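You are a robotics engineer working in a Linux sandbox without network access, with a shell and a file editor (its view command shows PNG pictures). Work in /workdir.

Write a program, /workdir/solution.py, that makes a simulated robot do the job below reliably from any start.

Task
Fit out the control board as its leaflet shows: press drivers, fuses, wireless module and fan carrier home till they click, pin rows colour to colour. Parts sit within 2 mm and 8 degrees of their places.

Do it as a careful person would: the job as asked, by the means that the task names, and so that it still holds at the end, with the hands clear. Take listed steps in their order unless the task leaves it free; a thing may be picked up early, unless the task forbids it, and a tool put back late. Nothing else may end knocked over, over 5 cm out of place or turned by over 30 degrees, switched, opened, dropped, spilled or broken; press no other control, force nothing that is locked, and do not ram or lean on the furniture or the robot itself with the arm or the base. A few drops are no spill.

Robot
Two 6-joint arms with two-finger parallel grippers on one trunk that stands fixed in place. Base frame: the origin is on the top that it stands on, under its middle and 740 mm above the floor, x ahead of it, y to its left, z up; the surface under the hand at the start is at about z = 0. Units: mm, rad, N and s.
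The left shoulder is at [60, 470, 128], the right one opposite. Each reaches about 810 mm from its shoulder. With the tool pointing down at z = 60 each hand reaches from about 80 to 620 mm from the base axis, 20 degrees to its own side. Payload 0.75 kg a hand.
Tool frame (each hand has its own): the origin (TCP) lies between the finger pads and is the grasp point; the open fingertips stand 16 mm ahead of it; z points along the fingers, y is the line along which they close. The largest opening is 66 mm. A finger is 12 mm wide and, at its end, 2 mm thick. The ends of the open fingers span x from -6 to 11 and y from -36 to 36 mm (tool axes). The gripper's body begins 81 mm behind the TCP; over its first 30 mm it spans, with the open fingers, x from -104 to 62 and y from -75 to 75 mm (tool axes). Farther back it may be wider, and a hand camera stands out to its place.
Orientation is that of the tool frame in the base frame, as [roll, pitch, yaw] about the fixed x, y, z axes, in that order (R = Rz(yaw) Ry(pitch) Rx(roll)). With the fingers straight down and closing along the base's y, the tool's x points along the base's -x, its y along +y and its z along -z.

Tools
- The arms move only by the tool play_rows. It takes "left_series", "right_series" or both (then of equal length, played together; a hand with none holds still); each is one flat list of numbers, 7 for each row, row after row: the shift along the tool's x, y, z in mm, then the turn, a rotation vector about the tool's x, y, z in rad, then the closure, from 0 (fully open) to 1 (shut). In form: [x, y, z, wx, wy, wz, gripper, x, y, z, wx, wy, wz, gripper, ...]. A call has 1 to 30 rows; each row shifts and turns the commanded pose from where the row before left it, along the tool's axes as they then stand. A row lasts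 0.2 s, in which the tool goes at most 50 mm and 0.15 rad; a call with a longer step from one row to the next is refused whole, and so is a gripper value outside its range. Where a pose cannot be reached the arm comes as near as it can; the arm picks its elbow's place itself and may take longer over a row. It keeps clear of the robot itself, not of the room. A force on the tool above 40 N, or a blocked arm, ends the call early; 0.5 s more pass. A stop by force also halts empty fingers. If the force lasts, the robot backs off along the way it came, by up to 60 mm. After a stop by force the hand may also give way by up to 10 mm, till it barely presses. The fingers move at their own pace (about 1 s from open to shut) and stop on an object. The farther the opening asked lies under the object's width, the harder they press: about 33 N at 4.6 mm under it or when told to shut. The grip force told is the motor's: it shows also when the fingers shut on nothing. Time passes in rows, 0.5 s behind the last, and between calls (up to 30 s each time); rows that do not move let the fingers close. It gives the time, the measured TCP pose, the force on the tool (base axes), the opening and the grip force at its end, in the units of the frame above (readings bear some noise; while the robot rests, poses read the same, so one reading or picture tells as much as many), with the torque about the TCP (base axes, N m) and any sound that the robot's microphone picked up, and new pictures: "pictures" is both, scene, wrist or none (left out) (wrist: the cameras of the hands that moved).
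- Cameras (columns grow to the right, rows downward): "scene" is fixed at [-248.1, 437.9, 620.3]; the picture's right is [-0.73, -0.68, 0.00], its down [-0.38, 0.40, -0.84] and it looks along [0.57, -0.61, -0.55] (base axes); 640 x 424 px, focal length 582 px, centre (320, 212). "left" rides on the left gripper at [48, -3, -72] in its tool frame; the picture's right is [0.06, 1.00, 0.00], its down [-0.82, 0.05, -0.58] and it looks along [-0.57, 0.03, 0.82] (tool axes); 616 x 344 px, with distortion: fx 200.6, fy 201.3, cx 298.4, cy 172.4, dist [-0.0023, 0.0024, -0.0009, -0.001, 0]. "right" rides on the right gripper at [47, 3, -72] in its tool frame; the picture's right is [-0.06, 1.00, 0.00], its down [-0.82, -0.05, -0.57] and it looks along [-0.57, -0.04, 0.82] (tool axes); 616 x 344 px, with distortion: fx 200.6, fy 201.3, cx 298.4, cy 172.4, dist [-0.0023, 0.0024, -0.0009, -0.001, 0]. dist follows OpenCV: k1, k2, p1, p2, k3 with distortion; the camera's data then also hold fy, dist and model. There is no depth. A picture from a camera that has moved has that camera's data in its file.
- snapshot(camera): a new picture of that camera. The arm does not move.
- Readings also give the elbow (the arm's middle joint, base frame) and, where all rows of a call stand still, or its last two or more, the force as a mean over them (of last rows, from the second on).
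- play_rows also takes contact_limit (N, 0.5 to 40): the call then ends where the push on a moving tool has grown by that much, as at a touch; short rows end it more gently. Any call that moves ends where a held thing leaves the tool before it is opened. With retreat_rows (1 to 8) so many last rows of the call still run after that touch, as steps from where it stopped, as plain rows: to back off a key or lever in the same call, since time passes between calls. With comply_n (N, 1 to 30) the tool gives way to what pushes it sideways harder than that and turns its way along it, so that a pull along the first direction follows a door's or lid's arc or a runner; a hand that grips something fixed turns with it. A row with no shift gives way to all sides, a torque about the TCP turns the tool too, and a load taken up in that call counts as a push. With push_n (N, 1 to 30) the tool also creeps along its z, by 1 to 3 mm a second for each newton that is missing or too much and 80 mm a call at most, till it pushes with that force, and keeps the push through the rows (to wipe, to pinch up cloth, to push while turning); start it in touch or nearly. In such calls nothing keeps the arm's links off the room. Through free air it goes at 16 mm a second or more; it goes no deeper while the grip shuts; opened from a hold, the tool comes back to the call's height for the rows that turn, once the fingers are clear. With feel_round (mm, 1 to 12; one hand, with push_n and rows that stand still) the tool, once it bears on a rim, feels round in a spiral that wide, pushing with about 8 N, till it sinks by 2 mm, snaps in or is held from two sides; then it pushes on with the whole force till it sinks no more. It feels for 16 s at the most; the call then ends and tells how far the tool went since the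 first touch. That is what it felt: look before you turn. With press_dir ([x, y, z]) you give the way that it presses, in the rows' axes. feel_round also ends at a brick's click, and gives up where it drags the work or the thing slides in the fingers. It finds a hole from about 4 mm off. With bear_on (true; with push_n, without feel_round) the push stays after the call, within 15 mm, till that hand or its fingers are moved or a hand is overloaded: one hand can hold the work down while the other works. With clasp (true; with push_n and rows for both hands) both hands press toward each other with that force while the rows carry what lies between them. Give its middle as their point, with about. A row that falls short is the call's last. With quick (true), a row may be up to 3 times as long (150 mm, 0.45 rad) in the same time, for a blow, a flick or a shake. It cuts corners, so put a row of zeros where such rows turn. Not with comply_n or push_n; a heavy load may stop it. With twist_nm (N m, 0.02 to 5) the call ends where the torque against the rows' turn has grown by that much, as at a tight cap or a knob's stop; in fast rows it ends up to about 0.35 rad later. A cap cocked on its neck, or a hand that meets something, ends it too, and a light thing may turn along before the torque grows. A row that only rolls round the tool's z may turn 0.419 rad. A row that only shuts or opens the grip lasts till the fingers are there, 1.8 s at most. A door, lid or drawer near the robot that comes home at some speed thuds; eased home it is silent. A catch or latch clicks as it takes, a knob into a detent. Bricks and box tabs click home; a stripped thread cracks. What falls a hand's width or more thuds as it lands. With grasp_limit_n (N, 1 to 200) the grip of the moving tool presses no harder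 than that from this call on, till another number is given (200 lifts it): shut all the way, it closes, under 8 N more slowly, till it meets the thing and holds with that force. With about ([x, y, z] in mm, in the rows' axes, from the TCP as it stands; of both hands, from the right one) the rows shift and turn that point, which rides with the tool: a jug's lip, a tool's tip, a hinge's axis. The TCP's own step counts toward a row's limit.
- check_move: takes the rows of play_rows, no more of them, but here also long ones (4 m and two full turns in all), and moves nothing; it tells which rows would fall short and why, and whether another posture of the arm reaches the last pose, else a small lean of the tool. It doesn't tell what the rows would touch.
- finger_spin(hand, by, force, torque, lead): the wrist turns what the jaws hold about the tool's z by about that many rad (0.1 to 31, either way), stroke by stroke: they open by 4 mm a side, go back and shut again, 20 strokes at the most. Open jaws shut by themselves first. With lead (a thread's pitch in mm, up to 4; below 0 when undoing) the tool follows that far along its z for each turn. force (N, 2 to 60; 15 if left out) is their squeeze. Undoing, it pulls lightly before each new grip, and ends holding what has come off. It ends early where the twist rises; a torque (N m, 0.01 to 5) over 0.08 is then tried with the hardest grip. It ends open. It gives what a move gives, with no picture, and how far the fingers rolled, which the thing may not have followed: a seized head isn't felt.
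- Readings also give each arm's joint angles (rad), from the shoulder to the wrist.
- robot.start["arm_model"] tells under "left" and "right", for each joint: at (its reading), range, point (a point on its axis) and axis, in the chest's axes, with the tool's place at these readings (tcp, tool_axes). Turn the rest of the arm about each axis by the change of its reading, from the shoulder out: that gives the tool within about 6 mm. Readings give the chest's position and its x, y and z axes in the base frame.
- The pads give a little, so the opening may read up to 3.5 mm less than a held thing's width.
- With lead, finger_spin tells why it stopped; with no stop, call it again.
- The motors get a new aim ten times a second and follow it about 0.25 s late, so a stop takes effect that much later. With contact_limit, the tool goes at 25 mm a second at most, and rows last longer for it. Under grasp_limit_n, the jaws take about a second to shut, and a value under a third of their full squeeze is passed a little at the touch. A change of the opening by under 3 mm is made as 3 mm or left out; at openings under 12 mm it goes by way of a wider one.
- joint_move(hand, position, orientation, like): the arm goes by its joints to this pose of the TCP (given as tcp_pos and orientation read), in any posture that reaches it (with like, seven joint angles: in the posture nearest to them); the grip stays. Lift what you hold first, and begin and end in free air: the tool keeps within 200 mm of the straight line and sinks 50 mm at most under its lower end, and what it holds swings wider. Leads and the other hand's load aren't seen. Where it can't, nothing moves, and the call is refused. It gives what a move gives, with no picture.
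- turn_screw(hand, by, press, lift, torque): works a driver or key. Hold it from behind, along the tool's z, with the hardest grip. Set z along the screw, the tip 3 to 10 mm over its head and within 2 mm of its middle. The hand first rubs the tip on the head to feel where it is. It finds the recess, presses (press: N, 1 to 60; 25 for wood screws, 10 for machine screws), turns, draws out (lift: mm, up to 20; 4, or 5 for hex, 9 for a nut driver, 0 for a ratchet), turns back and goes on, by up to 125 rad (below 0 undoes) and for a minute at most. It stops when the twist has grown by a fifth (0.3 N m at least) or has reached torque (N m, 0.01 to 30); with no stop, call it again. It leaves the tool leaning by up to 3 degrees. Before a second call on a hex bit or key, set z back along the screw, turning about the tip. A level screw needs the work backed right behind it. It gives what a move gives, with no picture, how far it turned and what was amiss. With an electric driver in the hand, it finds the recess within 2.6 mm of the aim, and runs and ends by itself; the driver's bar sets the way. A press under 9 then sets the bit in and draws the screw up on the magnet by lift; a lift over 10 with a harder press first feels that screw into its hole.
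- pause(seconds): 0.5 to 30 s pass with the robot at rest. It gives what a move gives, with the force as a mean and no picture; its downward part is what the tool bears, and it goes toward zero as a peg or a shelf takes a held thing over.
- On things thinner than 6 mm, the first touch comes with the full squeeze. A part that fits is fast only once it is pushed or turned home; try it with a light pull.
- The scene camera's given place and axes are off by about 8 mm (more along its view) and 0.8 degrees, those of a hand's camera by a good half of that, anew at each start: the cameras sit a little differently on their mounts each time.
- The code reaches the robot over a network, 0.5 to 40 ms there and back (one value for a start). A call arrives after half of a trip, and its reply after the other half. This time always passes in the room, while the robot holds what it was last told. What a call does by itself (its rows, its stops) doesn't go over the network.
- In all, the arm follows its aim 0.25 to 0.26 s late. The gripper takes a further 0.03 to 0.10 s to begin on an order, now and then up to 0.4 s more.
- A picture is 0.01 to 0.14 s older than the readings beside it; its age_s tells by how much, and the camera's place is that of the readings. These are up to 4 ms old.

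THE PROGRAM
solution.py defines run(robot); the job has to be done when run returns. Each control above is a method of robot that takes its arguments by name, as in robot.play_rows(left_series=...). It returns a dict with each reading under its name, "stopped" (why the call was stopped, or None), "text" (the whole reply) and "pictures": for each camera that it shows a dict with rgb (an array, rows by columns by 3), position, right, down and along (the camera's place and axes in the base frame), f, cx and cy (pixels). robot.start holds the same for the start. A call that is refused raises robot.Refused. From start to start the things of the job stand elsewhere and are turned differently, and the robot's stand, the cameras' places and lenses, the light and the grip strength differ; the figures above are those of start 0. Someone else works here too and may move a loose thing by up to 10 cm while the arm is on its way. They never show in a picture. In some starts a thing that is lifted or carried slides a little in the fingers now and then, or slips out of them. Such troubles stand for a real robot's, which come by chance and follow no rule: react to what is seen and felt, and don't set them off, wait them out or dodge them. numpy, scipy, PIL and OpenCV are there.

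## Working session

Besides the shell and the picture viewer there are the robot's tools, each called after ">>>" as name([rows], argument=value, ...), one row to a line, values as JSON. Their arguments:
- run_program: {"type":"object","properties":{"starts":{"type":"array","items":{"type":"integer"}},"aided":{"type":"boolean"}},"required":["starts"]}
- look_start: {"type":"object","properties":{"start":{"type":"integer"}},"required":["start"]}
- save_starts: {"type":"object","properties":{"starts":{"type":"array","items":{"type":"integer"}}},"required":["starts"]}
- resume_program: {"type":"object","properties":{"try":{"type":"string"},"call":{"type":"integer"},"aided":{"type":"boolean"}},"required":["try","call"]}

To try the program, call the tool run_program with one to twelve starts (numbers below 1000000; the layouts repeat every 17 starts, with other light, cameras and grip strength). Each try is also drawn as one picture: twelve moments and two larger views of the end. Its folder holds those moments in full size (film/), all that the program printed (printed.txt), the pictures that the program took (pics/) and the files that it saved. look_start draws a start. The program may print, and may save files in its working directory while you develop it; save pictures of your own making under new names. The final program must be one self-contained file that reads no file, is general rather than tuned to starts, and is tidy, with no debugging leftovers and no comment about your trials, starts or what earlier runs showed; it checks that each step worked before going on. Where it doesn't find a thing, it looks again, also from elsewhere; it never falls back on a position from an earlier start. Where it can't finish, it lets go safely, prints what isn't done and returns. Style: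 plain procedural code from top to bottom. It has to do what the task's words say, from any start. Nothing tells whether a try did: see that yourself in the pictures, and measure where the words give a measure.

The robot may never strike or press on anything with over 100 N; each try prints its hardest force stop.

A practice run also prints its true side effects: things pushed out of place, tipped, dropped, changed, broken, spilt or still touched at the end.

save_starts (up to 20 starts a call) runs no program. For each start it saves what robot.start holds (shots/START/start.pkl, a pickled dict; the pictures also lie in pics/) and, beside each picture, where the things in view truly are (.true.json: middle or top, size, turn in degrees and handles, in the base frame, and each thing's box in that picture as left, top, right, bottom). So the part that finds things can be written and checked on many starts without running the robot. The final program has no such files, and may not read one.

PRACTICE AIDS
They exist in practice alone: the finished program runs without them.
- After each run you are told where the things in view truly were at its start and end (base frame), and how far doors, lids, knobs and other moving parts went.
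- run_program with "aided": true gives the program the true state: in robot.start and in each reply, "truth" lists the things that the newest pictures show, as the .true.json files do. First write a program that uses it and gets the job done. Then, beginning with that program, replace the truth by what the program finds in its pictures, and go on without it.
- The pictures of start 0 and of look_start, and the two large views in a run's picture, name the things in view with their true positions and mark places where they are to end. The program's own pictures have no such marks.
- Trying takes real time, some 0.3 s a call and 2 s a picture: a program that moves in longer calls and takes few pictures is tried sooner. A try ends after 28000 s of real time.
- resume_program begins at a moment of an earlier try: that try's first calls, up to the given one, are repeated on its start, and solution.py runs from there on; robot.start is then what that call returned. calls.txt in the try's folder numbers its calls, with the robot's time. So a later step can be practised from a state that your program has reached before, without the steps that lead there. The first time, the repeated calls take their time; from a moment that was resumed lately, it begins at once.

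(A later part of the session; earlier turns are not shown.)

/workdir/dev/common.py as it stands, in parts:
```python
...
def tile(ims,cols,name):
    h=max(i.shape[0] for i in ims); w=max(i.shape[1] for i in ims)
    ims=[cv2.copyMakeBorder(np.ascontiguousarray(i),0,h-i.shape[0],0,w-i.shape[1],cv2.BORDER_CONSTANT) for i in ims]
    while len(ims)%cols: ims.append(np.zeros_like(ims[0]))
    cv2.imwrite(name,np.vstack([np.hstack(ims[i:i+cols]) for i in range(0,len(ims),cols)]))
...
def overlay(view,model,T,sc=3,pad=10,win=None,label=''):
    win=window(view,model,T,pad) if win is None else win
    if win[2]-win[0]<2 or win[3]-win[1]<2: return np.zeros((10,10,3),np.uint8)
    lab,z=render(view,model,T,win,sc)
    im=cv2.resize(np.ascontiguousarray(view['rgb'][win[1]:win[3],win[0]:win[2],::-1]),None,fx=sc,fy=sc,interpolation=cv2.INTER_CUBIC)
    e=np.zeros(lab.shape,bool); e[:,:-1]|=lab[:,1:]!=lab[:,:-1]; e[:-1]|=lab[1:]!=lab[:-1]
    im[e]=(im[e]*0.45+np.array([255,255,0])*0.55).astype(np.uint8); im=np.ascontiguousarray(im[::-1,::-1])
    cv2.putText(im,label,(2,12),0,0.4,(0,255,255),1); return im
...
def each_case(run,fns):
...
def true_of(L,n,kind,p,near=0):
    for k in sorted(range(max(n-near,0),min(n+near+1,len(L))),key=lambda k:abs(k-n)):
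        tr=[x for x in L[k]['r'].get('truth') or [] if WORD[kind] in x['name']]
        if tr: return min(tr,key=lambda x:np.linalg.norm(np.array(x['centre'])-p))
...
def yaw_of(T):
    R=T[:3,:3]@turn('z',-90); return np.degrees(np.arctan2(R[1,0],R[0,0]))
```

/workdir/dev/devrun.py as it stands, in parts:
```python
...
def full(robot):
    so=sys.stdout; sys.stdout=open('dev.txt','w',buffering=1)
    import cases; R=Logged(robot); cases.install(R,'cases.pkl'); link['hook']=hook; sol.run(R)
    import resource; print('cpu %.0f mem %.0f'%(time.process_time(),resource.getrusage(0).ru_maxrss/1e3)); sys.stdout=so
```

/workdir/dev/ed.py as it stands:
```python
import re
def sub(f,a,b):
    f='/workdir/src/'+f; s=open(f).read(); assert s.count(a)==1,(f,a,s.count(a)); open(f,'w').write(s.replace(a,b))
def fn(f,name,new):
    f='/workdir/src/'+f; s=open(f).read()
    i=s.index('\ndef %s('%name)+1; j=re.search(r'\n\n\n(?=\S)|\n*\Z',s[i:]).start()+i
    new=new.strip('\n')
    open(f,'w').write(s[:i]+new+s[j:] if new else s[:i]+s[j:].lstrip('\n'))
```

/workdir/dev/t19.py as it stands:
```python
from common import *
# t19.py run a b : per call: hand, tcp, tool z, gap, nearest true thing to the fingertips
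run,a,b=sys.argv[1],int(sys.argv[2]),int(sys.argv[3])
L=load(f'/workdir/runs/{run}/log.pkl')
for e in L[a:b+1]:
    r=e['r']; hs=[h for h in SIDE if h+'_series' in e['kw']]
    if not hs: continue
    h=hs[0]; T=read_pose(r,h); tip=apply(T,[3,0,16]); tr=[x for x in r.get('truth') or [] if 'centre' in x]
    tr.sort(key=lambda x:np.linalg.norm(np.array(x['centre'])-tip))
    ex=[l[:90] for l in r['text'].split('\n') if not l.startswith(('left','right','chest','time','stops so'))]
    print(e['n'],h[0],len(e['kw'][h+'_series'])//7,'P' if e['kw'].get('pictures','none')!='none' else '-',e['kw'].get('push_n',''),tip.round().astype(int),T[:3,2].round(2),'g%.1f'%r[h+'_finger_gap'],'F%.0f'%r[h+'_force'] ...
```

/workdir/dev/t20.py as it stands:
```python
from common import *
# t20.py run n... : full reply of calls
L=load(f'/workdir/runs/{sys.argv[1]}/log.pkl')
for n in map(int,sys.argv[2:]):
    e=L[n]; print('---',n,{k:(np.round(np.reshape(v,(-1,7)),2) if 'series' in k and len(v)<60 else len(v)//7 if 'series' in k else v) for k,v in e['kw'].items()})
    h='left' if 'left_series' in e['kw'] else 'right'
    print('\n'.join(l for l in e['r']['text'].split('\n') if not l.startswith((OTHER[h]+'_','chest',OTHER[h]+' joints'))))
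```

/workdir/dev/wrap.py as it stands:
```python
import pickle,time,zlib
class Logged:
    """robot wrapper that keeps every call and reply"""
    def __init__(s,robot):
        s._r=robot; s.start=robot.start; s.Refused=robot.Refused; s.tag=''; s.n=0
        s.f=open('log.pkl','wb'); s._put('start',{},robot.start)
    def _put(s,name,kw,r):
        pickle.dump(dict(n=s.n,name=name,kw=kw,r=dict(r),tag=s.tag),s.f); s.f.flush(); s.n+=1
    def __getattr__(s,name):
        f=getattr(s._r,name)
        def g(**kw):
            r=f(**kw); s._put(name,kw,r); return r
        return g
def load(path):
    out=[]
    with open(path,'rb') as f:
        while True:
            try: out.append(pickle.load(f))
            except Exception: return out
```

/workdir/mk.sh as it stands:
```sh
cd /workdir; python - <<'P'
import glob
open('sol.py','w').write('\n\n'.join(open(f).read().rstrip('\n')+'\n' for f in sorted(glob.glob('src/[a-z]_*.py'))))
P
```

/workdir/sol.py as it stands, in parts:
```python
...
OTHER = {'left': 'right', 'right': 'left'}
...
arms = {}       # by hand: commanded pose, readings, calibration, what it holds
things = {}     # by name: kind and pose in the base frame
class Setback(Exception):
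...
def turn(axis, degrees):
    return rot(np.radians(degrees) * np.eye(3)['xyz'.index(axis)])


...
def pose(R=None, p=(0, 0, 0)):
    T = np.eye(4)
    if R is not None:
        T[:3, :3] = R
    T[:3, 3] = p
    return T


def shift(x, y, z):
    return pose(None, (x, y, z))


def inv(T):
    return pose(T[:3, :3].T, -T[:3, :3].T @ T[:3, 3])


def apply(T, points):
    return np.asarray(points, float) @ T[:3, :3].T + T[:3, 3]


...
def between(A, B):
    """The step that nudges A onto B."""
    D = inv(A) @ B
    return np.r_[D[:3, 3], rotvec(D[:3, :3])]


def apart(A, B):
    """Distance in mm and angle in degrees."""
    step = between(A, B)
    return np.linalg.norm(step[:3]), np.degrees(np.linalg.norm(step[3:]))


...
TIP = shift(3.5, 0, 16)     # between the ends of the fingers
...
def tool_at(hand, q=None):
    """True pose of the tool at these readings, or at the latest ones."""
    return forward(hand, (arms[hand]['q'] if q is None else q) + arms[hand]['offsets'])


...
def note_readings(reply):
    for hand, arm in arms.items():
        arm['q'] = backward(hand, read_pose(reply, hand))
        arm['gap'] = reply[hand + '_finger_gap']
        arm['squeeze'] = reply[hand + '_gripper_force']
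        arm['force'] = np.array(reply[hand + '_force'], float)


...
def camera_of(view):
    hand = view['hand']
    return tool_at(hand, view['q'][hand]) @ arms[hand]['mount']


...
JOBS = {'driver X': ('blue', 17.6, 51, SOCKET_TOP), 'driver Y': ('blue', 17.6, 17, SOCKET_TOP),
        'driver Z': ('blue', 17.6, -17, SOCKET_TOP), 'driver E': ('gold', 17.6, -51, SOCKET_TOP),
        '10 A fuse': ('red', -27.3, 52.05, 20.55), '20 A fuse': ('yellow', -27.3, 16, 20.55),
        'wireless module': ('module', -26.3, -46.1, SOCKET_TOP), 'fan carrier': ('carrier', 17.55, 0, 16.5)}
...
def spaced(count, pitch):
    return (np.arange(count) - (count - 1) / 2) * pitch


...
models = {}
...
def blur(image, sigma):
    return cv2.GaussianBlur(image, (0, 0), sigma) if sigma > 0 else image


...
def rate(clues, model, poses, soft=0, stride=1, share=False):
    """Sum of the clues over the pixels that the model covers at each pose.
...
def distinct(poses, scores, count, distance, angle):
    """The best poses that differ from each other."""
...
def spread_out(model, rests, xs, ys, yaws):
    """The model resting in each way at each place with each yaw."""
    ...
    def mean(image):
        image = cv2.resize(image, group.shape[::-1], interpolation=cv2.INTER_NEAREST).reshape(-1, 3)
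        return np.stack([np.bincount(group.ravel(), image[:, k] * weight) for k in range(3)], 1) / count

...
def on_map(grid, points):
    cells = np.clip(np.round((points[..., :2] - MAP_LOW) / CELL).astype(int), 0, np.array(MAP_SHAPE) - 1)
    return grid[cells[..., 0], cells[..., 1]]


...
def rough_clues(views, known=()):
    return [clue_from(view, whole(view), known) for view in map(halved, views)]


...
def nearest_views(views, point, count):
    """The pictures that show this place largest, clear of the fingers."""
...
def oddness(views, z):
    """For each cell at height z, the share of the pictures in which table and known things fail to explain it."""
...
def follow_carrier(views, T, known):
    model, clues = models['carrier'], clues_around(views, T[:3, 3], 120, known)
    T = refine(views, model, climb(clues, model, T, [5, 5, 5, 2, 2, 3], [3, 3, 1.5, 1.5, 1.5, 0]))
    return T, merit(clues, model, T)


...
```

```bash
cd /workdir && head -16 runs/020_start9/dev.txt | cut -c1-150; cd dev; python - <<'P'
from common import *
L=load('/workdir/runs/020_start9/log.pkl')
for e in L:
    tr=[(x['name'][:8],x['centre'],x.get('yaw'),x.get('tilt')) for x in e['r'].get('truth') or [] if 'wireless' in x['name'] or 'carrier' in x['name']]
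    if tr and (e['n']<24 or 220<e['n']<240): print(e['n'],tr)
P
python t19.py 021_start15 101 113 | cut -c1-200
```

```text
   nuts [318. 445.   0.] [40.21 -0.12]
== driver X 0 call 22 cpu 34
   board [ 335.02 -126.82   10.36] tilt 0 q 0.00
   tray [335.65 108.71   7.01] tilt 0 q 0.00
   leaflet [ 550.18 -207.12  132.05] tilt 0 q 0.00
   second leaflet [646.1  475.99 131.89] tilt 0 q 0.00
   driver X [166.15  20.26   6.8 ] tilt 101 q 0.46
   driver E [297.27  17.39  10.98] tilt 121 q 0.36
   driver Y [425.57 214.58   7.6 ] tilt 101 q 0.41
   driver Z [194.77 -96.62   7.28] tilt 101 q 0.33
   wireless module [ 293.9  -376.63    7.39] tilt 0 q 0.24
   20 A fuse [221.63  24.76   2.63] tilt 90 q 0.30
   10 A fuse [120.48  75.47   2.06] tilt 90 q 0.28
   grip left pass 0 2.0 5 [ 0.  0. -1.] [173.  17.  19.]
   relocate driver X [   0.6   -0.8    1.9   -0.9    0.2 -178.9] 0.41
   grip left pass 0 2.1 5 [ 0.  0. -1.] [171.  19.  20.]
0 [('wireless', [474.0, 88.0, 7.0], 94.0, 0), ('fan carr', [221.0, -325.0, 24.0], -36.0, 0)]
1 [('wireless', [474.0, 88.0, 7.0], 94.0, 0), ('fan carr', [221.0, -325.0, 24.0], -36.0, 0)]
2 [('wireless', [474.0, 88.0, 7.0], 94.0, 0), ('fan carr', [221.0, -325.0, 24.0], -36.0, 0)]
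3 [('fan carr', [221.0, -325.0, 24.0], -36.0, 0)]
4 [('wireless', [474.0, 88.0, 7.0], 94.0, 0), ('fan carr', [221.0, -325.0, 24.0], -36.0, 0)]
5 [('wireless', [474.0, 88.0, 7.0], 94.0, 0), ('fan carr', [221.0, -325.0, 24.0], -36.0, 0)]
6 [('wireless', [474.0, 88.0, 7.0], 94.0, 0), ('fan carr', [221.0, -325.0, 24.0], -36.0, 0)]
7 [('wireless', [474.0, 88.0, 7.0], 94.0, 0), ('fan carr', [221.0, -325.0, 24.0], -36.0, 0)]
8 [('wireless', [474.0, 88.0, 7.0], 94.0, 0), ('fan carr', [221.0, -325.0, 24.0], -36.0, 0)]
9 [('wireless', [474.0, 88.0, 7.0], 94.0, 0), ('fan carr', [221.0, -325.0, 24.0], -36.0, 0)]
10 [('wireless', [474.0, 88.0, 7.0], 94.0, 0), ('fan carr', [221.0, -325.0, 24.0], -36.0, 0)]
11 [('wireless', [474.0, 88.0, 7.0], 94.0, 0), ('fan carr', [221.0, -325.0, 24.0], -36.0, 0)]
12 [('wireless', [474.0, 88.0, 7.0], 94.0, 0), ('fan carr', [221.0, -325.0, 24.0], -36.0, 0)]
13 [('wireless', [474.0, 88.0, 7.0], 94.0, 0), ('fan carr', [221.0, -325.0, 24.0], -36.0, 0)]
14 [('wireless', [474.0, 88.0, 7.0], 94.0, 0), ('fan carr', [221.0, -325.0, 24.0], -36.0, 0)]
15 [('wireless', [474.0, 88.0, 7.0], 94.0, 0), ('fan carr', [221.0, -325.0, 24.0], -36.0, 0)]
16 [('wireless', [474.0, 88.0, 7.0], 94.0, 0), ('fan carr', [221.0, -325.0, 24.0], -36.0, 0)]
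17 [('wireless', [474.0, 88.0, 7.0], 94.0, 0), ('fan carr', [221.0, -325.0, 24.0], -36.0, 0)]
18 [('wireless', [474.0, 88.0, 7.0], 94.0, 0), ('fan carr', [221.0, -325.0, 24.0], -36.0, 0)]
19 [('wireless', [474.0, 88.0, 7.0], 94.0, 0), ('fan carr', [221.0, -325.0, 24.0], -36.0, 0)]
20 [('wireless', [474.0, 88.0, 7.0], 94.0, 0), ('fan carr', [221.0, -325.0, 24.0], -36.0, 0)]
21 [('wireless', [474.0, 88.0, 7.0], 94.0, 0), ('fan carr', [221.0, -325.0, 24.0], -36.0, 0)]
22 [('wireless', [474.0, 88.0, 7.0], 94.0, 0), ('fan carr', [221.0, -325.0, 24.0], -36.0, 0)]
23 [('wireless', [474.0, 88.0, 7.0], 94.0, 0), ('fan carr', [221.0, -325.0, 24.0], -36.0, 0)]
221 [('fan carr', [221.0, -325.0, 24.0], -36.0, 0)]
222 [('fan carr', [221.0, -325.0, 24.0], -36.0, 0)]
223 [('fan carr', [221.0, -325.0, 24.0], -36.0, 0)]
224 [('fan carr', [219.0, -333.0, 24.0], -39.0, 0)]
225 [('fan carr', [217.0, -333.0, 24.0], -40.0, 0)]
226 [('fan carr', [217.0, -333.0, 24.0], -40.0, 0)]
227 [('fan carr', [203.0, -315.0, 24.0], -40.0, 0)]
228 [('fan carr', [202.0, -315.0, 24.0], -40.0, 0)]
229 [('fan carr', [202.0, -315.0, 24.0], -40.0, 0)]
230 [('fan carr', [202.0, -314.0, 24.0], -40.0, 0)]
231 [('fan carr', [202.0, -314.0, 24.0], -40.0, 0)]
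232 [('fan carr', [202.0, -314.0, 24.0], -40.0, 0)]
233 [('fan carr', [202.0, -314.0, 24.0], -40.0, 0)]
234 [('fan carr', [203.0, -314.0, 24.0], -40.0, 0)]
235 [('fan carr', [205.0, -312.0, 24.0], -39.0, 0)]
236 [('fan carr', [204.0, -313.0, 25.0], -39.0, 3)]
237 [('fan carr', [203.0, -313.0, 24.0], -39.0, 0)]
238 [('fan carr', [203.0, -313.0, 24.0], -39.0, 0)]
239 [('wireless', [474.0, 88.0, 7.0], 94.0, 0), ('fan carr', [203.0, -313.0, 24.0], -39.0, 0)]
101 r 24 -  [ 193 -335  186] [-0.01  0.01 -1.  ] g18.2 F2 [('fan carrier', [296, -374, 24], -99, 0)]
102 l 9 P  [324 213  33] [ 0.02 -0.1  -0.99] g40.3 F2 [('blue motor driver', [325, 212, 7], -155, 101)]
103 l 17 P  [327 213  65] [-0.02 -0.02 -1.  ] g30.2 F4 [('blue motor driver', [325, 212, 7], -155, 101)]
104 l 2 P  [325 213  29] [-0.06  0.03 -1.  ] g30.2 F1 [('blue motor driver', [325, 212, 7], -155, 101)]
105 l 5 -  [331 212  15] [ 0.   -0.04 -1.  ] g26.2 F32 [('blue motor driver', [327, 213, 8], 49, 88)]
106 l 1 -  [332 212  15] [ 0.01 -0.04 -1.  ] g26.2 F35 [('blue motor driver', [327, 212, 8], 50, 88)]
107 l 1 -  [332 211  15] [ 0.02 -0.05 -1.  ] g26.2 F38 [('blue motor driver', [327, 212, 7], 68, 89)]
108 l 1 -  [332 211  16] [ 0.02 -0.06 -1.  ] g25.5 F6 [('blue motor driver', [328, 211, 8], 44, 89)] stopped in row 1 (left hand): the force on the tool passed its limit at 44 N (the readings
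109 l 1 -  [332 211  16] [ 0.03 -0.06 -1.  ] g25.5 F11 [('blue motor driver', [328, 211, 8], 47, 89)]
110 l 1 -  [333 214  16] [ 0.03 -0.05 -1.  ] g0.0 F6 [('blue motor driver', [333, 204, 8], -174, 91)]
111 l 1 -  [333 212  16] [ 0.03 -0.07 -1.  ] g27.9 F3 [('blue motor driver', [332, 205, 7], -170, 101)]
112 l 6 -  [330 213  57] [ 0.02 -0.06 -1.  ] g27.9 F-7 [('blue motor driver', [332, 205, 7], -170, 101)]
113 l 7 -  [193 326 181] [-0.01 -0.04 -1.  ] g27.9 F3 [('spare gear', [331, 284, 25], -90, 0)]
```

```bash
cd /workdir/dev && cat t22.py t23.py; python t23.py 021_start15:103,104
```

```text
from common import *
# re-run relocate on the cases
run=sys.argv[1]; out=[]
for c,(name,views),L in each_case(run,['relocate']):
    k=things[name]['kind']; old=c['after'][1].get(name,things[name])
    if k=='carrier': continue
    try: 
        so=sys.stdout; sys.stdout=None; relocate(name,views)
    except Setback: pass
    finally: sys.stdout=so
    th=things.get(name,old); T=th['pose']; m=apply(T,models[k]['middle']); t=true_of(L,c['n'],k,m)
    if not t: continue
    P,M,O=link['found']; sc=M[:,0]*O; b=sc.argmax()
    print(run[9:],c['n'],k[0],len(views),(m-t['centre']).round(1),'t%d/%.0f'%(t['tilt'],tilt_of(T)),'y%d/%.0f'%(t['yaw'],yaw_of(T)),'q%.2f/%.2f'%(old['quality'],M[b,1]),'LF'[b%2],'%.2f'%(M[::2,0].max()/M[1::2,0].max()),flush=True)
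from common import *
# overlays of logged relocate results: t23.py run:n,n ...
ims=[]
for a in sys.argv[1:]:
    run,ns=a.split(':'); ns=list(map(int,ns.split(',')))
    for c,(name,views),L in each_case(run,['relocate']):
        if c['n'] not in ns: continue
        th=c['after'][1][name]; v=views[-1]; T=inv(camera_of(v))@th['pose']; m=models[th['kind']]
        p=pixels(v['K'],apply(T,m['middle'])).astype(int); win=np.clip(np.r_[p-36,p+36],0,[616,344,616,344])
        ims+=[cv2.resize(np.ascontiguousarray(cut(v['rgb'],win)[::-1,::-1,::-1]),None,fx=3,fy=3,interpolation=cv2.INTER_CUBIC),overlay(v,m,T,3,win=win,label=f"{run[9:]} {c['n']}")]
tile(ims,6,'v/a.png')
```

View /workdir/v/a.png

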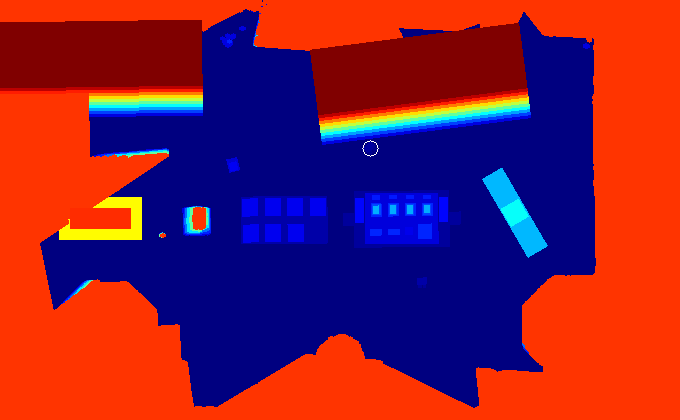

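```bash
cd /workdir/dev && sed -i "s#'v/a.png'#'/workdir/v/a.png'#" t23.py && python t23.py 021_start15:103,104,115 && python - <<'P'
from common import *
for c,(name,views),L in each_case('021_start15',['relocate']):
    if c['n']!=104: continue
    print(arms['left']['offsets']); T=c['after'][1][name]['pose']; print(T, things['tray']['pose'][:3,3])
    for n in (103,104,105,106,107):
        note_readings(L[n]['r']); U=inv(T)@tool_at('left'); print(n,apply(U,TIP[:3,3]),U[:3,2],U[:3,1],apply(tool_at('left'),TIP[:3,3]), arms['left']['q'])
P
python t20.py 021_start15 105 | head -20
```

```text
[ 0.01  0.   -0.01 -0.04  0.02  0.05]
[[ -0.42   0.17  -0.89 329.25]
 [  0.91   0.08  -0.41 216.09]
 [  0.    -0.98  -0.19   8.78]
 [  0.     0.     0.     1.  ]] [331.5  110.77   0.  ]
103 [  0.31 -57.06 -10.01] [0.01 0.98 0.19] [ 1.   -0.01  0.02] [328.38 216.    66.71] [0.74 0.15 1.89 0.04 1.1  1.15]
104 [ -0.05 -21.7   -1.41] [0.07 0.98 0.2 ] [ 1.   -0.08  0.03] [326.85 214.92  30.36] [0.76 0.25 1.89 0.01 1.07 1.2 ]
105 [-3.08 -6.6  -3.09] [-0.02  0.98  0.18] [1.   0.02 0.01] [332.17 214.04  15.84] [0.74 0.23 1.97 0.03 0.92 1.13]
106 [-3.58 -6.54 -3.34] [-0.02  0.98  0.18] [1.   0.02 0.01] [332.61 213.69  15.83] [0.74 0.23 1.97 0.03 0.91 1.13]
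107 [-4.09 -6.59 -3.36] [-0.04  0.98  0.17] [1.   0.04 0.01] [332.83 213.23  15.88] [0.74 0.22 1.98 0.04 0.89 1.13]
--- 105 {'left_series': array([[-0.27,  0.88,  7.83,  0.02,  0.  ,  0.01,  0.62],
       [-0.24,  1.22,  7.64,  0.02,  0.  ,  0.01,  0.62],
       [-0.21,  1.55,  7.44,  0.02, -0.  ,  0.01,  0.62],
       [-0.18,  1.87,  7.22,  0.02, -0.  ,  0.01,  0.62],
       [ 0.  ,  0.  ,  0.  ,  0.  ,  0.  ,  0.  ,  0.62]]), 'pictures': 'none'}
time: 262.7
left_tcp_pos: [333.9, 214.0, 30.6]
left_orientation: [-3.105, -0.014, -2.724]
left_force: [1.5, 0.5, 31.6]
left_moment: [0.78, 0.63, -0.1]
left_finger_gap: 26.2
left_gripper_force: 3.7
left_joint angles: [0.737, 0.23, 0.0, 1.969, 0.035, 0.915, 1.133]
left_elbow: [154.1, 385.1, 405.9]
left joints allow a turn about the tool's z of: [4.189, -1.92]
```

View /workdir/v/a.png

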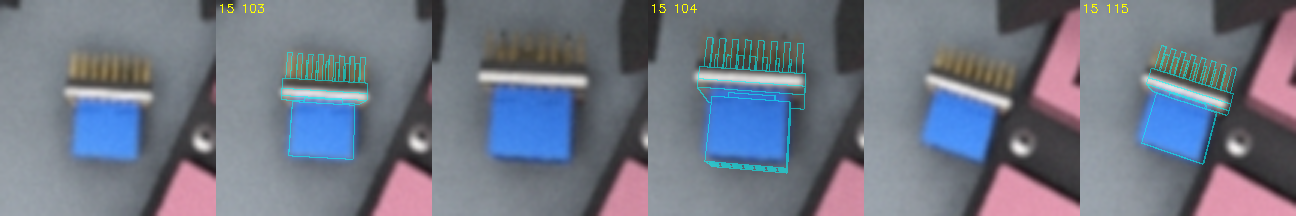

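```bash
cd /workdir/dev && cat > t32.py <<'E'
from common import *
import glob
rows=[]
for d in sorted(sum([glob.glob(f'/workdir/runs/{r}_start*') for r in sys.argv[1:]],[])):
    run=d.split('/')[-1]
    for c,(hand,name,grip,T),L in each_case(run,['close_on']):
        if arms[OTHER[hand]]['holds']: continue
        n=c['n']; k=n
        while len(L[k]['kw'].get(hand+'_series',[]))==7: k-=1
        def err(j):
            note_readings(L[j]['r']); return between(T@grip['tool']@TIP,tool_at(hand)@TIP)[:3], arms[hand]['force'][2]
        (e0,f0),(e1,f1)=err(k),err(n)
        rows.append(np.r_[e0,f0,e1,f1,n-k,grip['spare']])
        if abs(e0[1])>2.2 or abs(e1).max()>2 or max(f0,f1)>15: print(run,n,name,hand,grip['spare'],e0.round(1),round(f0),e1.round(1),round(f1),n-k)
rows=np.array(rows); print(len(rows)); print('mean',rows.mean(0)); print('med abs',np.median(abs(rows),0)); print('90',np.percentile(abs(rows),90,axis=0)); print((rows[:,-1]<5).sum())
E
python t32.py 019 020 021
```

```text
019_start3 97 driver Z left 5 [ 0.7  0.3 -0.5] 2 [ 2.3 -0.8  0.6] 0 4
019_start3 138 driver E left 5 [ 1.9 -0.2  3.6] 4 [ 0.8 -0.   3.4] 2 4
020_start1 72 driver Y left 5 [-0.3  2.4 -0.2] 4 [-0.1 -1.5 -0.7] 1 4
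020_start4 243 10 A fuse right 5 [-0.2  0.5  2. ] 4 [ 0.4 -0.8 -2.2] -4 4
020_start9 234 wireless module right 5 [ -5.3   4.9 -31.6] 11 [ -5.5   5.1 -32.7] 5 4
021_start10 30 driver X left 5 [ 1.6 -0.6  1.2] 2 [ 0.8 -0.4 -2.8] -2 4
021_start10 282 wireless module right 5 [-0.2  2.4  3.5] 4 [ 1.1 -1.1 -1.5] 0 4
021_start10 304 fan carrier right 5 [0.3 3.  0.3] 5 [ 0.1 -0.7  0.3] -2 2
021_start12 117 driver Z left 5 [1.6 2.6 2. ] 8 [-0.4 -0.3  0.4] -1 4
021_start12 470 fan carrier right 5 [-0.  -2.3  1.4] 4 [0.3 0.2 0.1] 0 2
021_start13 293 wireless module left 5 [ 0.4 -2.7 -0.3] 4 [-0.1  0.3  0.1] 0 3
021_start15 109 driver Z left 2.5 [ -3.3  -3.1 -11.8] 32 [ -3.8  -4.5 -12.8] 11 4
178
mean [ 0.02  0.06 -0.47  4.84 -0.1  -0.02 -0.21  1.62  2.78  4.96]
med abs [0.54 0.5  0.81 4.4  0.36 0.38 0.35 1.65 4.   5.  ]
90 [1.8  1.56 2.94 7.66 1.11 0.99 0.98 4.73 4.   5.  ]
3
```

```bash
cd /workdir/dev && cat > t33.py <<'E'
from common import *
for c,(views,),L in each_case(sys.argv[1],['find_loose_things']):
    for n in JOBS:
        if n in things and not things[n].get('seated'): things.pop(n)
    odd = blur(oddness(views, 31), 2.5)
    poses = spread_out(models['carrier'], [np.eye(3)], np.arange(60, 560, 10), np.arange(-560, 400, 10), np.arange(0, 180, 10))
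    lines = [on_map(odd, np.c_[np.full(9, x), spaced(9, 20), np.zeros(9), np.ones(9)] @ poses.transpose(0, 2, 1)).mean(1) for x in (-45, -10, 10, 45)]
    scores = np.minimum(lines[1], lines[2]) - np.maximum(lines[0], lines[3]); ims=[]
    for T in distinct(poses, scores, 2, 30, 180):
        vs=nearest_views(views, T[:3, 3], 3); U,m=follow_carrier(vs,T,list(things)); print(T[:3,3],yaw_of(T),U[:3,3],yaw_of(U),m,[v['n'] for v in vs])
        ims+=[overlay(v,models['carrier'],inv(camera_of(v))@U,1,30) for v in vs]
    ims.append(cv2.cvtColor((np.clip(odd,0,1)*255).astype(np.uint8)[::-1,::-1][100:350,250:650],cv2.COLOR_GRAY2BGR))
    tile(ims,4,'/workdir/v/a.png'); break
E
python t33.py 020_start9
```

```text
[330. 330.   8.] -90.0 [329.96 353.69  -1.04] -85.08573875234728 (np.float64(-1971.811252598809), np.float64(-0.11045032468143037)) [21, 19, 4]
[330. 290.   8.] -90.0 [330.55 350.91  11.25] -81.56939228423258 (np.float64(-1813.86330267338), np.float64(-0.12497717165701118)) [3, 19, 4]
```

View /workdir/v/a.png

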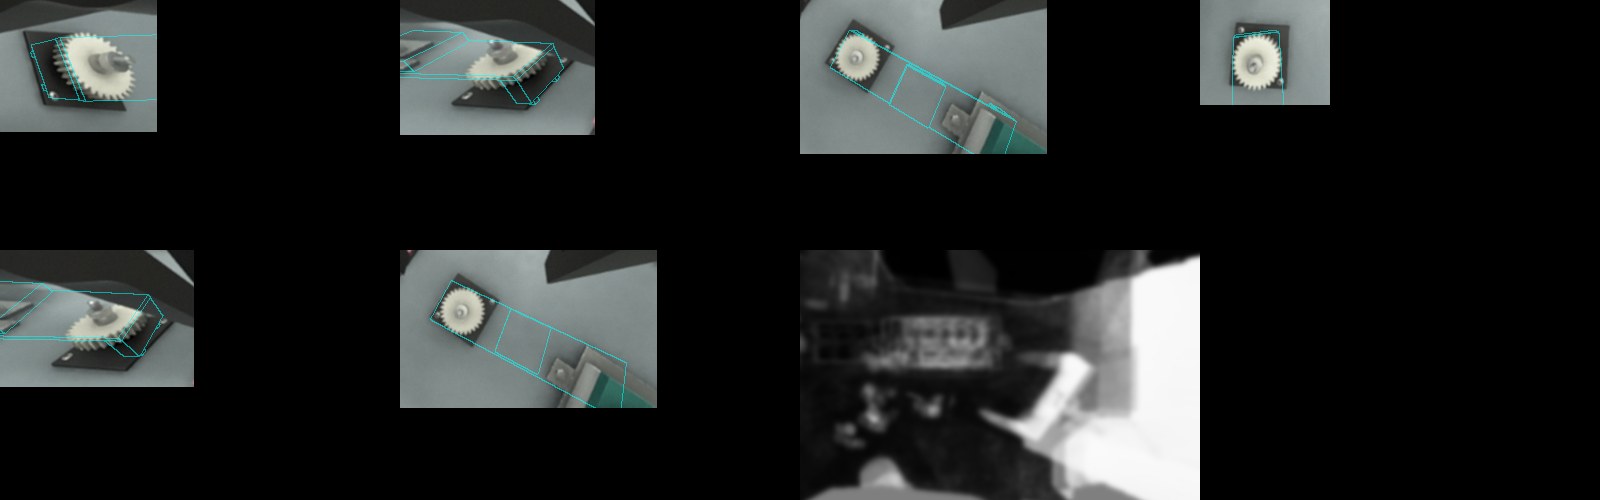

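```bash
cd /workdir/dev && cat > t34.py <<'E'
from common import *
import glob
for d in sorted(sum([glob.glob(f'/workdir/runs/{r}_start*') for r in sys.argv[1:]],[])):
  run=d.split('/')[-1]
  for i,(c,(views,),L) in enumerate(each_case(run,['find_loose_things'])):
    if i>1: break
    for n in JOBS:
        if n in things and not things[n].get('seated'): things.pop(n)
    t=true_of(L,c['n'],'carrier',np.zeros(3),14); t0=time.time()
    model=models['carrier']
    odd = blur(oddness(views, 31), 2.5)
    poses = spread_out(model, [np.eye(3)], np.arange(60, 560, 10), np.arange(-560, 400, 10), np.arange(0, 180, 10))
    lines = [on_map(odd, np.c_[np.full(9, x), spaced(9, 20), np.zeros(9), np.ones(9)] @ poses.transpose(0, 2, 1)).mean(1) for x in (-45, -10, 10, 45)]
    inner=np.minimum(lines[1], lines[2])
    good=np.linalg.norm(poses[:,:2,3]-t['centre'][:2],axis=1)<25
    s1 = inner - np.maximum(lines[0], lines[3]); s2=inner-(lines[0]+lines[3])/2
    top=np.argsort(-s2)[:3000]; t1=time.time()
    clues=rough_clues(views,things); t2=time.time()
    tot,cnt=rate(clues,model,poses[top],2,8,share=True); q=tot/(cnt+100); g=good[top]; t3=time.time()
    f=lambda s,g:'%.2f/%.2f'%(s[g].max() if g.any() else -9,s[~g].max())
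    print(run,c['n'],t['centre'],'s1',f(s1,good),'s2',f(s2,good),'tot',f(tot/100,g),'q',f(q,g),'sum',f(q+s2[top],g),'t %.1f %.1f %.1f'%(t1-t0,t2-t1,t3-t2),flush=True)
E
(python t34.py 019 021 > /tmp/a.txt & python t34.py 020 > /tmp/b.txt; wait; cat /tmp/a.txt /tmp/b.txt)
```

```text
019_start0 22 [307.0, -359.0, 24.0] s1 0.58/0.51 s2 0.67/0.60 tot 66.12/27.93 q 0.65/0.68 sum 1.32/0.92 t 1.0 0.3 0.2
019_start14 23 [333.0, -482.0, 24.0] s1 0.58/0.58 s2 0.59/0.60 tot 26.53/13.73 q 0.56/0.36 sum 1.06/0.76 t 1.0 0.3 0.2
019_start16 21 [292.0, -217.0, 24.0] s1 0.37/0.36 s2 0.41/0.43 tot 93.10/28.98 q 0.46/0.54 sum 0.85/0.67 t 0.9 0.3 0.2
019_start3 22 [387.0, -164.0, 24.0] s1 0.72/0.65 s2 0.79/0.72 tot 111.07/41.25 q 0.58/0.51 sum 1.35/0.91 t 1.0 0.3 0.2
019_start3 213 [333.0, -404.0, 24.0] s1 0.82/0.76 s2 0.83/0.76 tot 16.25/11.23 q 0.56/0.79 sum 1.37/1.06 t 0.7 0.2 0.1
019_start6 22 [270.0, -272.0, 24.0] s1 0.57/0.52 s2 0.66/0.59 tot 68.62/21.51 q 0.61/0.62 sum 1.26/0.77 t 0.9 0.3 0.2
019_start7 22 [171.0, -46.0, 24.0] s1 0.78/0.69 s2 0.83/0.72 tot 51.44/16.39 q 0.37/0.59 sum 1.19/0.81 t 0.9 0.2 0.2
021_start10 22 [322.0, -360.0, 24.0] s1 0.44/0.40 s2 0.58/0.49 tot 40.26/16.53 q 0.57/0.62 sum 1.06/0.75 t 0.9 0.3 0.2
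021_start11 22 [431.0, -228.0, 24.0] s1 0.64/0.59 s2 0.66/0.63 tot 102.14/54.92 q 0.66/0.64 sum 1.29/1.02 t 0.9 0.2 0.2
021_start11 174 [431.0, -228.0, 24.0] s1 0.86/0.78 s2 0.87/0.78 tot 41.72/23.54 q 0.62/0.73 sum 1.45/1.13 t 0.7 0.2 0.1
021_start12 23 [202.0, -187.0, 24.0] s1 0.69/0.63 s2 0.70/0.63 tot 29.71/12.57 q 0.20/0.52 sum 0.87/0.65 t 1.0 0.3 0.2
021_start12 360 [202.0, -187.0, 24.0] s1 0.73/0.68 s2 0.78/0.71 tot 11.52/10.49 q 0.16/0.73 sum 0.94/0.95 t 0.8 0.2 0.1
021_start13 22 [285.0, -318.0, 24.0] s1 0.57/0.51 s2 0.64/0.55 tot 44.01/17.12 q 0.58/0.63 sum 1.22/0.76 t 0.9 0.2 0.2
021_start13 250 [285.0, -318.0, 24.0] s1 0.88/0.78 s2 0.89/0.79 tot 29.59/17.43 q 0.61/0.75 sum 1.50/1.02 t 0.7 0.2 0.1
021_start15 22 [296.0, -374.0, 24.0] s1 0.57/0.56 s2 0.63/0.63 tot 36.73/20.41 q 0.53/0.65 sum 1.14/0.83 t 1.0 0.3 0.2
021_start15 128 [296.0, -374.0, 24.0] s1 0.67/0.53 s2 0.76/0.63 tot 23.88/15.58 q 0.54/0.79 sum 1.30/1.13 t 0.7 0.2 0.1
020_start1 22 [143.0, -232.0, 24.0] s1 0.55/0.54 s2 0.65/0.62 tot 69.52/24.54 q 0.54/0.53 sum 1.15/0.78 t 1.1 0.3 0.2
020_start2 22 [386.0, -299.0, 24.0] s1 0.60/0.55 s2 0.64/0.56 tot 62.25/32.37 q 0.59/0.58 sum 1.22/0.86 t 0.9 0.3 0.2
020_start2 48 [386.0, -299.0, 24.0] s1 0.72/0.62 s2 0.77/0.68 tot 26.16/16.22 q 0.57/0.74 sum 1.34/1.04 t 0.6 0.1 0.1
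020_start4 22 [158.0, -245.0, 24.0] s1 0.50/0.45 s2 0.51/0.49 tot 13.00/16.02 q 0.22/0.60 sum 0.74/0.74 t 1.0 0.3 0.2
020_start4 67 [158.0, -245.0, 24.0] s1 0.76/0.70 s2 0.78/0.70 tot 14.70/14.98 q 0.32/0.74 sum 1.05/1.02 t 0.6 0.1 0.1
020_start5 22 [290.0, -353.0, 24.0] s1 0.48/0.45 s2 0.60/0.54 tot 37.93/18.60 q 0.59/0.62 sum 1.11/0.76 t 1.0 0.3 0.2
020_start5 223 [290.0, -353.0, 24.0] s1 0.79/0.69 s2 0.83/0.72 tot 28.52/17.44 q 0.61/0.75 sum 1.42/0.97 t 0.7 0.2 0.1
020_start8 22 [388.0, -323.0, 24.0] s1 0.50/0.46 s2 0.62/0.58 tot 44.51/26.40 q 0.57/0.63 sum 1.19/0.85 t 0.9 0.3 0.2
020_start9 22 [221.0, -325.0, 24.0] s1 0.33/0.39 s2 0.51/0.47 tot 15.08/15.62 q 0.27/0.56 sum 0.74/0.70 t 0.9 0.3 0.2
020_start9 250 [203.0, -313.0, 24.0] s1 0.78/0.71 s2 0.80/0.73 tot 11.12/15.37 q 0.25/0.70 sum 1.06/0.93 t 0.9 0.2 0.1
```

```bash
cd /workdir/dev && cat > t35.py <<'E'
from common import *
ims=[]
for run in sys.argv[1:]:
  for i,(c,(views,),L) in enumerate(each_case(run,['find_loose_things'])):
    t=true_of(L,c['n'],'carrier',np.zeros(3),14); T=pose(turn('z',t['yaw']+90),t['centre'])@shift(*-models['carrier']['middle'])
    for n in JOBS: things.pop(n,None)
    vs=nearest_views(views,T[:3,3],3); U,m=follow_carrier(vs,T,list(things)); print(run,m,apart(T,U),[v['n'] for v in vs],arms['right']['table'])
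    ims+=[overlay(v,models['carrier'],inv(camera_of(v))@U,1,30)[:230,:400] for v in vs]; break
tile(ims,3,'/workdir/v/a.png')
E
python t35.py 020_start9 020_start4 021_start12
```

```text
020_start9 (np.float64(6712.895242969387), np.float64(0.4932571542125428)) (np.float64(4.910744571219142), np.float64(0.3743245385802711)) [16, 11, 9] [156. 162. 159.]
020_start4 (np.float64(6290.142304699776), np.float64(0.33308950071490534)) (np.float64(4.3487768815613155), np.float64(2.7768043375872336)) [11, 8, 10] [156. 159. 154.]
021_start12 (np.float64(12819.04271777266), np.float64(0.348922466137217)) (np.float64(1.868448223101462), np.float64(1.136393834812026)) [11, 17, 15] [145. 152. 153.]
```

View /workdir/v/a.png

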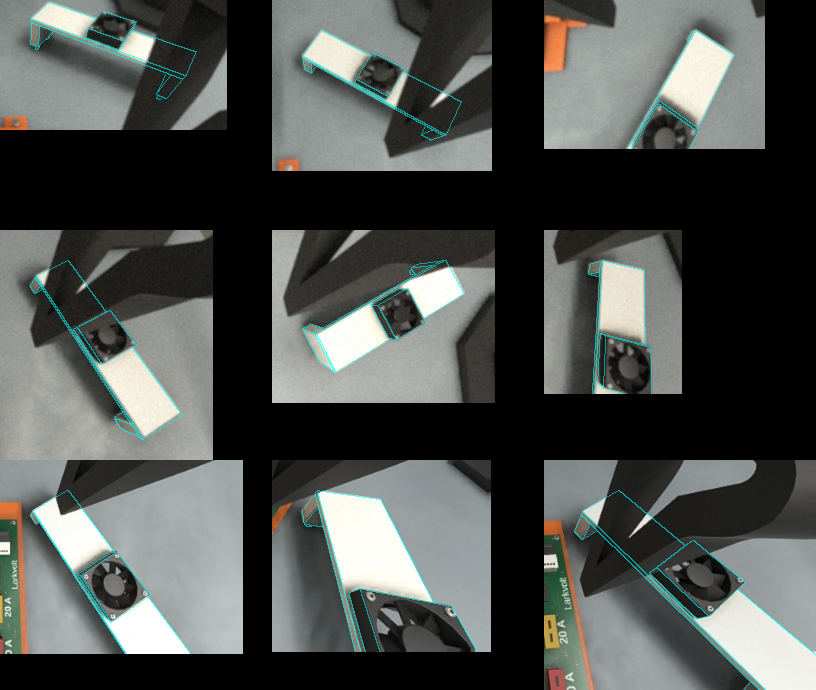

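```bash
cd /workdir/dev && python - <<'P'
from ed import *
fn('e_find.py','find_carrier','''
def find_carrier(views):
    """Look for a bar of the carrier's size and colours that stands out at the height of its deck."""
    model, odd = models['carrier'], blur(oddness(views, 31), 2.5)
    poses = spread_out(model, [np.eye(3)], np.arange(60, 560, 10), np.arange(-560, 400, 10), np.arange(0, 180, 10))
    lines = [on_map(odd, np.c_[np.full(9, x), spaced(9, 20), np.zeros(9), np.ones(9)] @ poses.transpose(0, 2, 1)).mean(1)
             for x in (-45, -10, 10, 45)]
    scores = np.minimum(lines[1], lines[2]) - (lines[0] + lines[3]) / 2
    likely = np.argsort(-scores)[:3000]
    total, count = rate(rough_clues(views, things), model, poses[likely], 2, 8, share=True)
    found = [follow_carrier(nearest_views(views, T[:3, 3], 3), T, list(things))
             for T in distinct(poses[likely], scores[likely] + total / (count + 600), 5, 40, 180)
             if nearest_views(views, T[:3, 3], 1)]
    print('   carrier', [(T[:2, 3].round(), np.round(m, 2)) for T, m in found])  # DEBUG
    for T, (total, quality) in sorted(found, key=lambda each: each[1][1]):
        if quality > 0.15 and total > 500:
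            things['fan carrier'] = dict(kind='carrier', pose=T)
''')
P
sh ../mk.sh; cat > t34.py <<'E'
from common import *
import glob
for d in sorted(sum([glob.glob(f'/workdir/runs/{r}_start*') for r in sys.argv[1:]],[])):
  run=d.split('/')[-1]
  for i,(c,(views,),L) in enumerate(each_case(run,['find_loose_things'])):
    if i>1: break
    for n in JOBS:
        if n in things and not things[n].get('seated'): things.pop(n)
    t=true_of(L,c['n'],'carrier',np.zeros(3),14); print(run[4:],t['centre'][:2],end=''); find_carrier(views)
E
(python t34.py 019 021 > /tmp/a.txt & python t34.py 020 > /tmp/b.txt; wait; cat /tmp/a.txt /tmp/b.txt) | sed 's/array(//g; s/[()]//g; s/\., */ /g; s/  */ /g; s/\.\]/]/g' | cut -c1-200
```

```text
start0 [307.0, -359.0] carrier [[ 307 -361], [12926.79, 0.79], [ 374 -555], [4317.28, 0.55], [ 282 -564], [6751.2 , 0.49], [ 300 -564], [7190.02, 0.52], [ 307 -361], [14742.66, 0.8 ]]
start14 [333.0, -482.0] carrier [[ 325 -484], [5532.25, 0.72], [ 327 -497], [5065.81, 0.53], [ 325 -482], [7110.94, 0.73], [ 512 -558], [377.77, 0.31], [ 326 -486], [7168.37, 0.75]]
start16 [292.0, -217.0] carrier [[ 292 -216], [29633.88, 0.56], [ 249 -558], [5874.03, 0.43], [ 340 -565], [4221.62, 0.64], [ 238 -555], [5486.83, 0.41], [ 79 375], [761.03, 0.12]]
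start3 [387.0, -164.0] carrier [[ 379 -165], [19066.87, 0.77], [ 378 -165], [19007.29, 0.77], [ 379 -166], [22475.95, 0.82], [ 247 -545], [5526.94, 0.39], [ 339 -554], [2186.14, 0.38]]
start3 [333.0, -404.0] carrier [[ 325 -404], [9060.78, 0.76], [ 132 -561], [4789.65, 0.67], [ 195 -535], [5678.06, 0.51], [ 323 -543], [804.31, 0.53], [ 324 -410], [8355.38, 0.77]]
start6 [270.0, -272.0] carrier [[ 267 -273], [21552.17, 0.76], [ 375 -520], [4688.75, 0.4 ], [ 519 -522], [4523.52, 0.41], [ 300 -522], [7308.3 , 0.32], [ 395 -518], [4455.29, 0.41]]
start7 [171.0, -46.0] carrier [[169 -45], [10785.69, 0.41], [ 339 -519], [4864.75, 0.41], [ 261 -536], [8715.48, 0.42], [ 240 -520], [6910.42, 0.39], [169 -46], [11917.26, 0.53]]
start10 [322.0, -360.0] carrier [[ 318 -360], [12046.84, 0.77], [ 337 -509], [7569.78, 0.5 ], [ 270 -523], [9014.89, 0.45], [ 247 -523], [7559.18, 0.4 ], [ 366 -518], [3955.14, 0.46]]
start11 [431.0, -228.0] carrier [[ 434 -238], [18202.04, 0.79], [ 433 -238], [14806.56, 0.79], [ 384 -526], [4821.32, 0.4 ], [ 302 -527], [9590.49, 0.39], [ 409 -521], [6457.83, 0.52]]
start11 [431.0, -228.0] carrier [[ 434 -238], [13996.77, 0.78], [ 339 -523], [6253.35, 0.45], [ 380 -524], [3325.79, 0.5 ], [ 289 -517], [9439.68, 0.49], [ 258 -512], [6422. , 0.38]]
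start12 [202.0, -187.0] carrier [[ 203 -188], [12846.93, 0.35], [ 292 -551], [7030.28, 0.38], [ 315 -560], [7594.08, 0.4 ], [ 372 -550], [6077.41, 0.46], [ 203 -188], [7674.96, 0.29]]
start12 [202.0, -187.0] carrier [[ 203 -189], [4153.05, 0.25], [ 339 -559], [4500.97, 0.44], [ 170 -543], [6054.82, 0.67], [ 244 -537], [5676.43, 0.31], [ 273 -568], [6962.81, 0.4 ]]
start13 [285.0, -318.0] carrier [[ 287 -318], [14472.92, 0.76], [ 385 -524], [3436.16, 0.4 ], [ 289 -532], [8852.72, 0.37], [ 325 -518], [7387.99, 0.43], [ 431 -512], [4277.3 , 0.53]]
start13 [285.0, -318.0] carrier [[ 287 -318], [14887.6 , 0.77], [ 358 -498], [3473.3 , 0.45], [ 290 -521], [10138.7 , 0.46], [ 262 -505], [6734.31, 0.39], [ 395 -519], [3516.47, 0.57]]
start15 [296.0, -374.0] carrier [[ 298 -372], [11559.96, 0.69], [ 298 -372], [11532.48, 0.7 ], [ 343 -516], [7590.28, 0.43], [ 296 -533], [9352.94, 0.37], [ 397 -510], [4052.77, 0.39]]
start15 [296.0, -374.0] carrier [[ 298 -372], [11729.24, 0.7 ], [ 328 -518], [2590.42, 0.49], [ 419 -494], [3660.59, 0.42], [ 481 -521], [3285.2 , 0.28], [ 346 -504], [3784.01, 0.47]]
start1 [143.0, -232.0] carrier [[ 145 -233], [21295.58, 0.72], [ 265 -569], [7360.53, 0.41], [ 140 -231], [17086.84, 0.6 ], [ 361 -551], [4476.71, 0.64], [ 296 -562], [7603.82, 0.42]]
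start2 [386.0, -299.0] carrier [[ 388 -301], [12157.63, 0.72], [ 327 -517], [7069.95, 0.44], [ 267 -527], [8508.8 , 0.36], [ 251 -531], [7003.12, 0.36], [ 363 -514], [4715.32, 0.37]]
start2 [386.0, -299.0] carrier [[ 388 -301], [11742.12, 0.71], [ 404 -501], [3617.27, 0.53], [ 202 -501], [5361.6 , 0.58], [ 280 -511], [6057.73, 0.36], [ 426 -512], [2800.34, 0.5 ]]
start4 [158.0, -245.0] carrier [[ 154 -246], [6500.46, 0.34], [ 337 -518], [7995.76, 0.48], [ 284 -520], [8673.03, 0.37], [ 378 -511], [5000.67, 0.4 ], [ 503 -527], [3646.16, 0.46]]
start4 [158.0, -245.0] carrier [[ 154 -247], [8144.01, 0.44], [ 389 -496], [3518.22, 0.5 ], [ 317 -519], [7511.68, 0.48], [ 177 -504], [6240.2 , 0.53], [ 272 -534], [7338.1 , 0.41]]
start5 [290.0, -353.0] carrier [[ 294 -351], [12350.25, 0.77], [ 336 -515], [8069.11, 0.44], [ 298 -526], [8783.75, 0.42], [ 399 -505], [3716.3, 0.5], [ 273 -497], [6471.73, 0.35]]
start5 [290.0, -353.0] carrier [[ 294 -352], [13464.27, 0.77], [ 370 -505], [4231.19, 0.48], [ 318 -513], [7879.06, 0.42], [ 254 -509], [6200.04, 0.37], [ 287 -518], [9639.36, 0.45]]
start8 [388.0, -323.0] carrier [[ 376 -327], [12940.76, 0.77], [ 347 -526], [5170.11, 0.38], [ 475 -530], [6086.9 , 0.55], [ 374 -529], [5107.55, 0.4 ], [ 304 -524], [8349.6 , 0.42]]
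start9 [221.0, -325.0] carrier [[ 226 -326], [6712.35, 0.49], [ 356 -519], [4934.44, 0.34], [ 293 -525], [8225.56, 0.33], [ 265 -505], [5829.38, 0.27], [ 383 -512], [4990.03, 0.39]]
start9 [203.0, -313.0] carrier [[ 208 -315], [5548.73, 0.36], [ 352 -508], [3467.52, 0.35], [ 283 -523], [8816.05, 0.41], [ 379 -518], [3677.26, 0.44], [ 251 -511], [5124.16, 0.31]]
```

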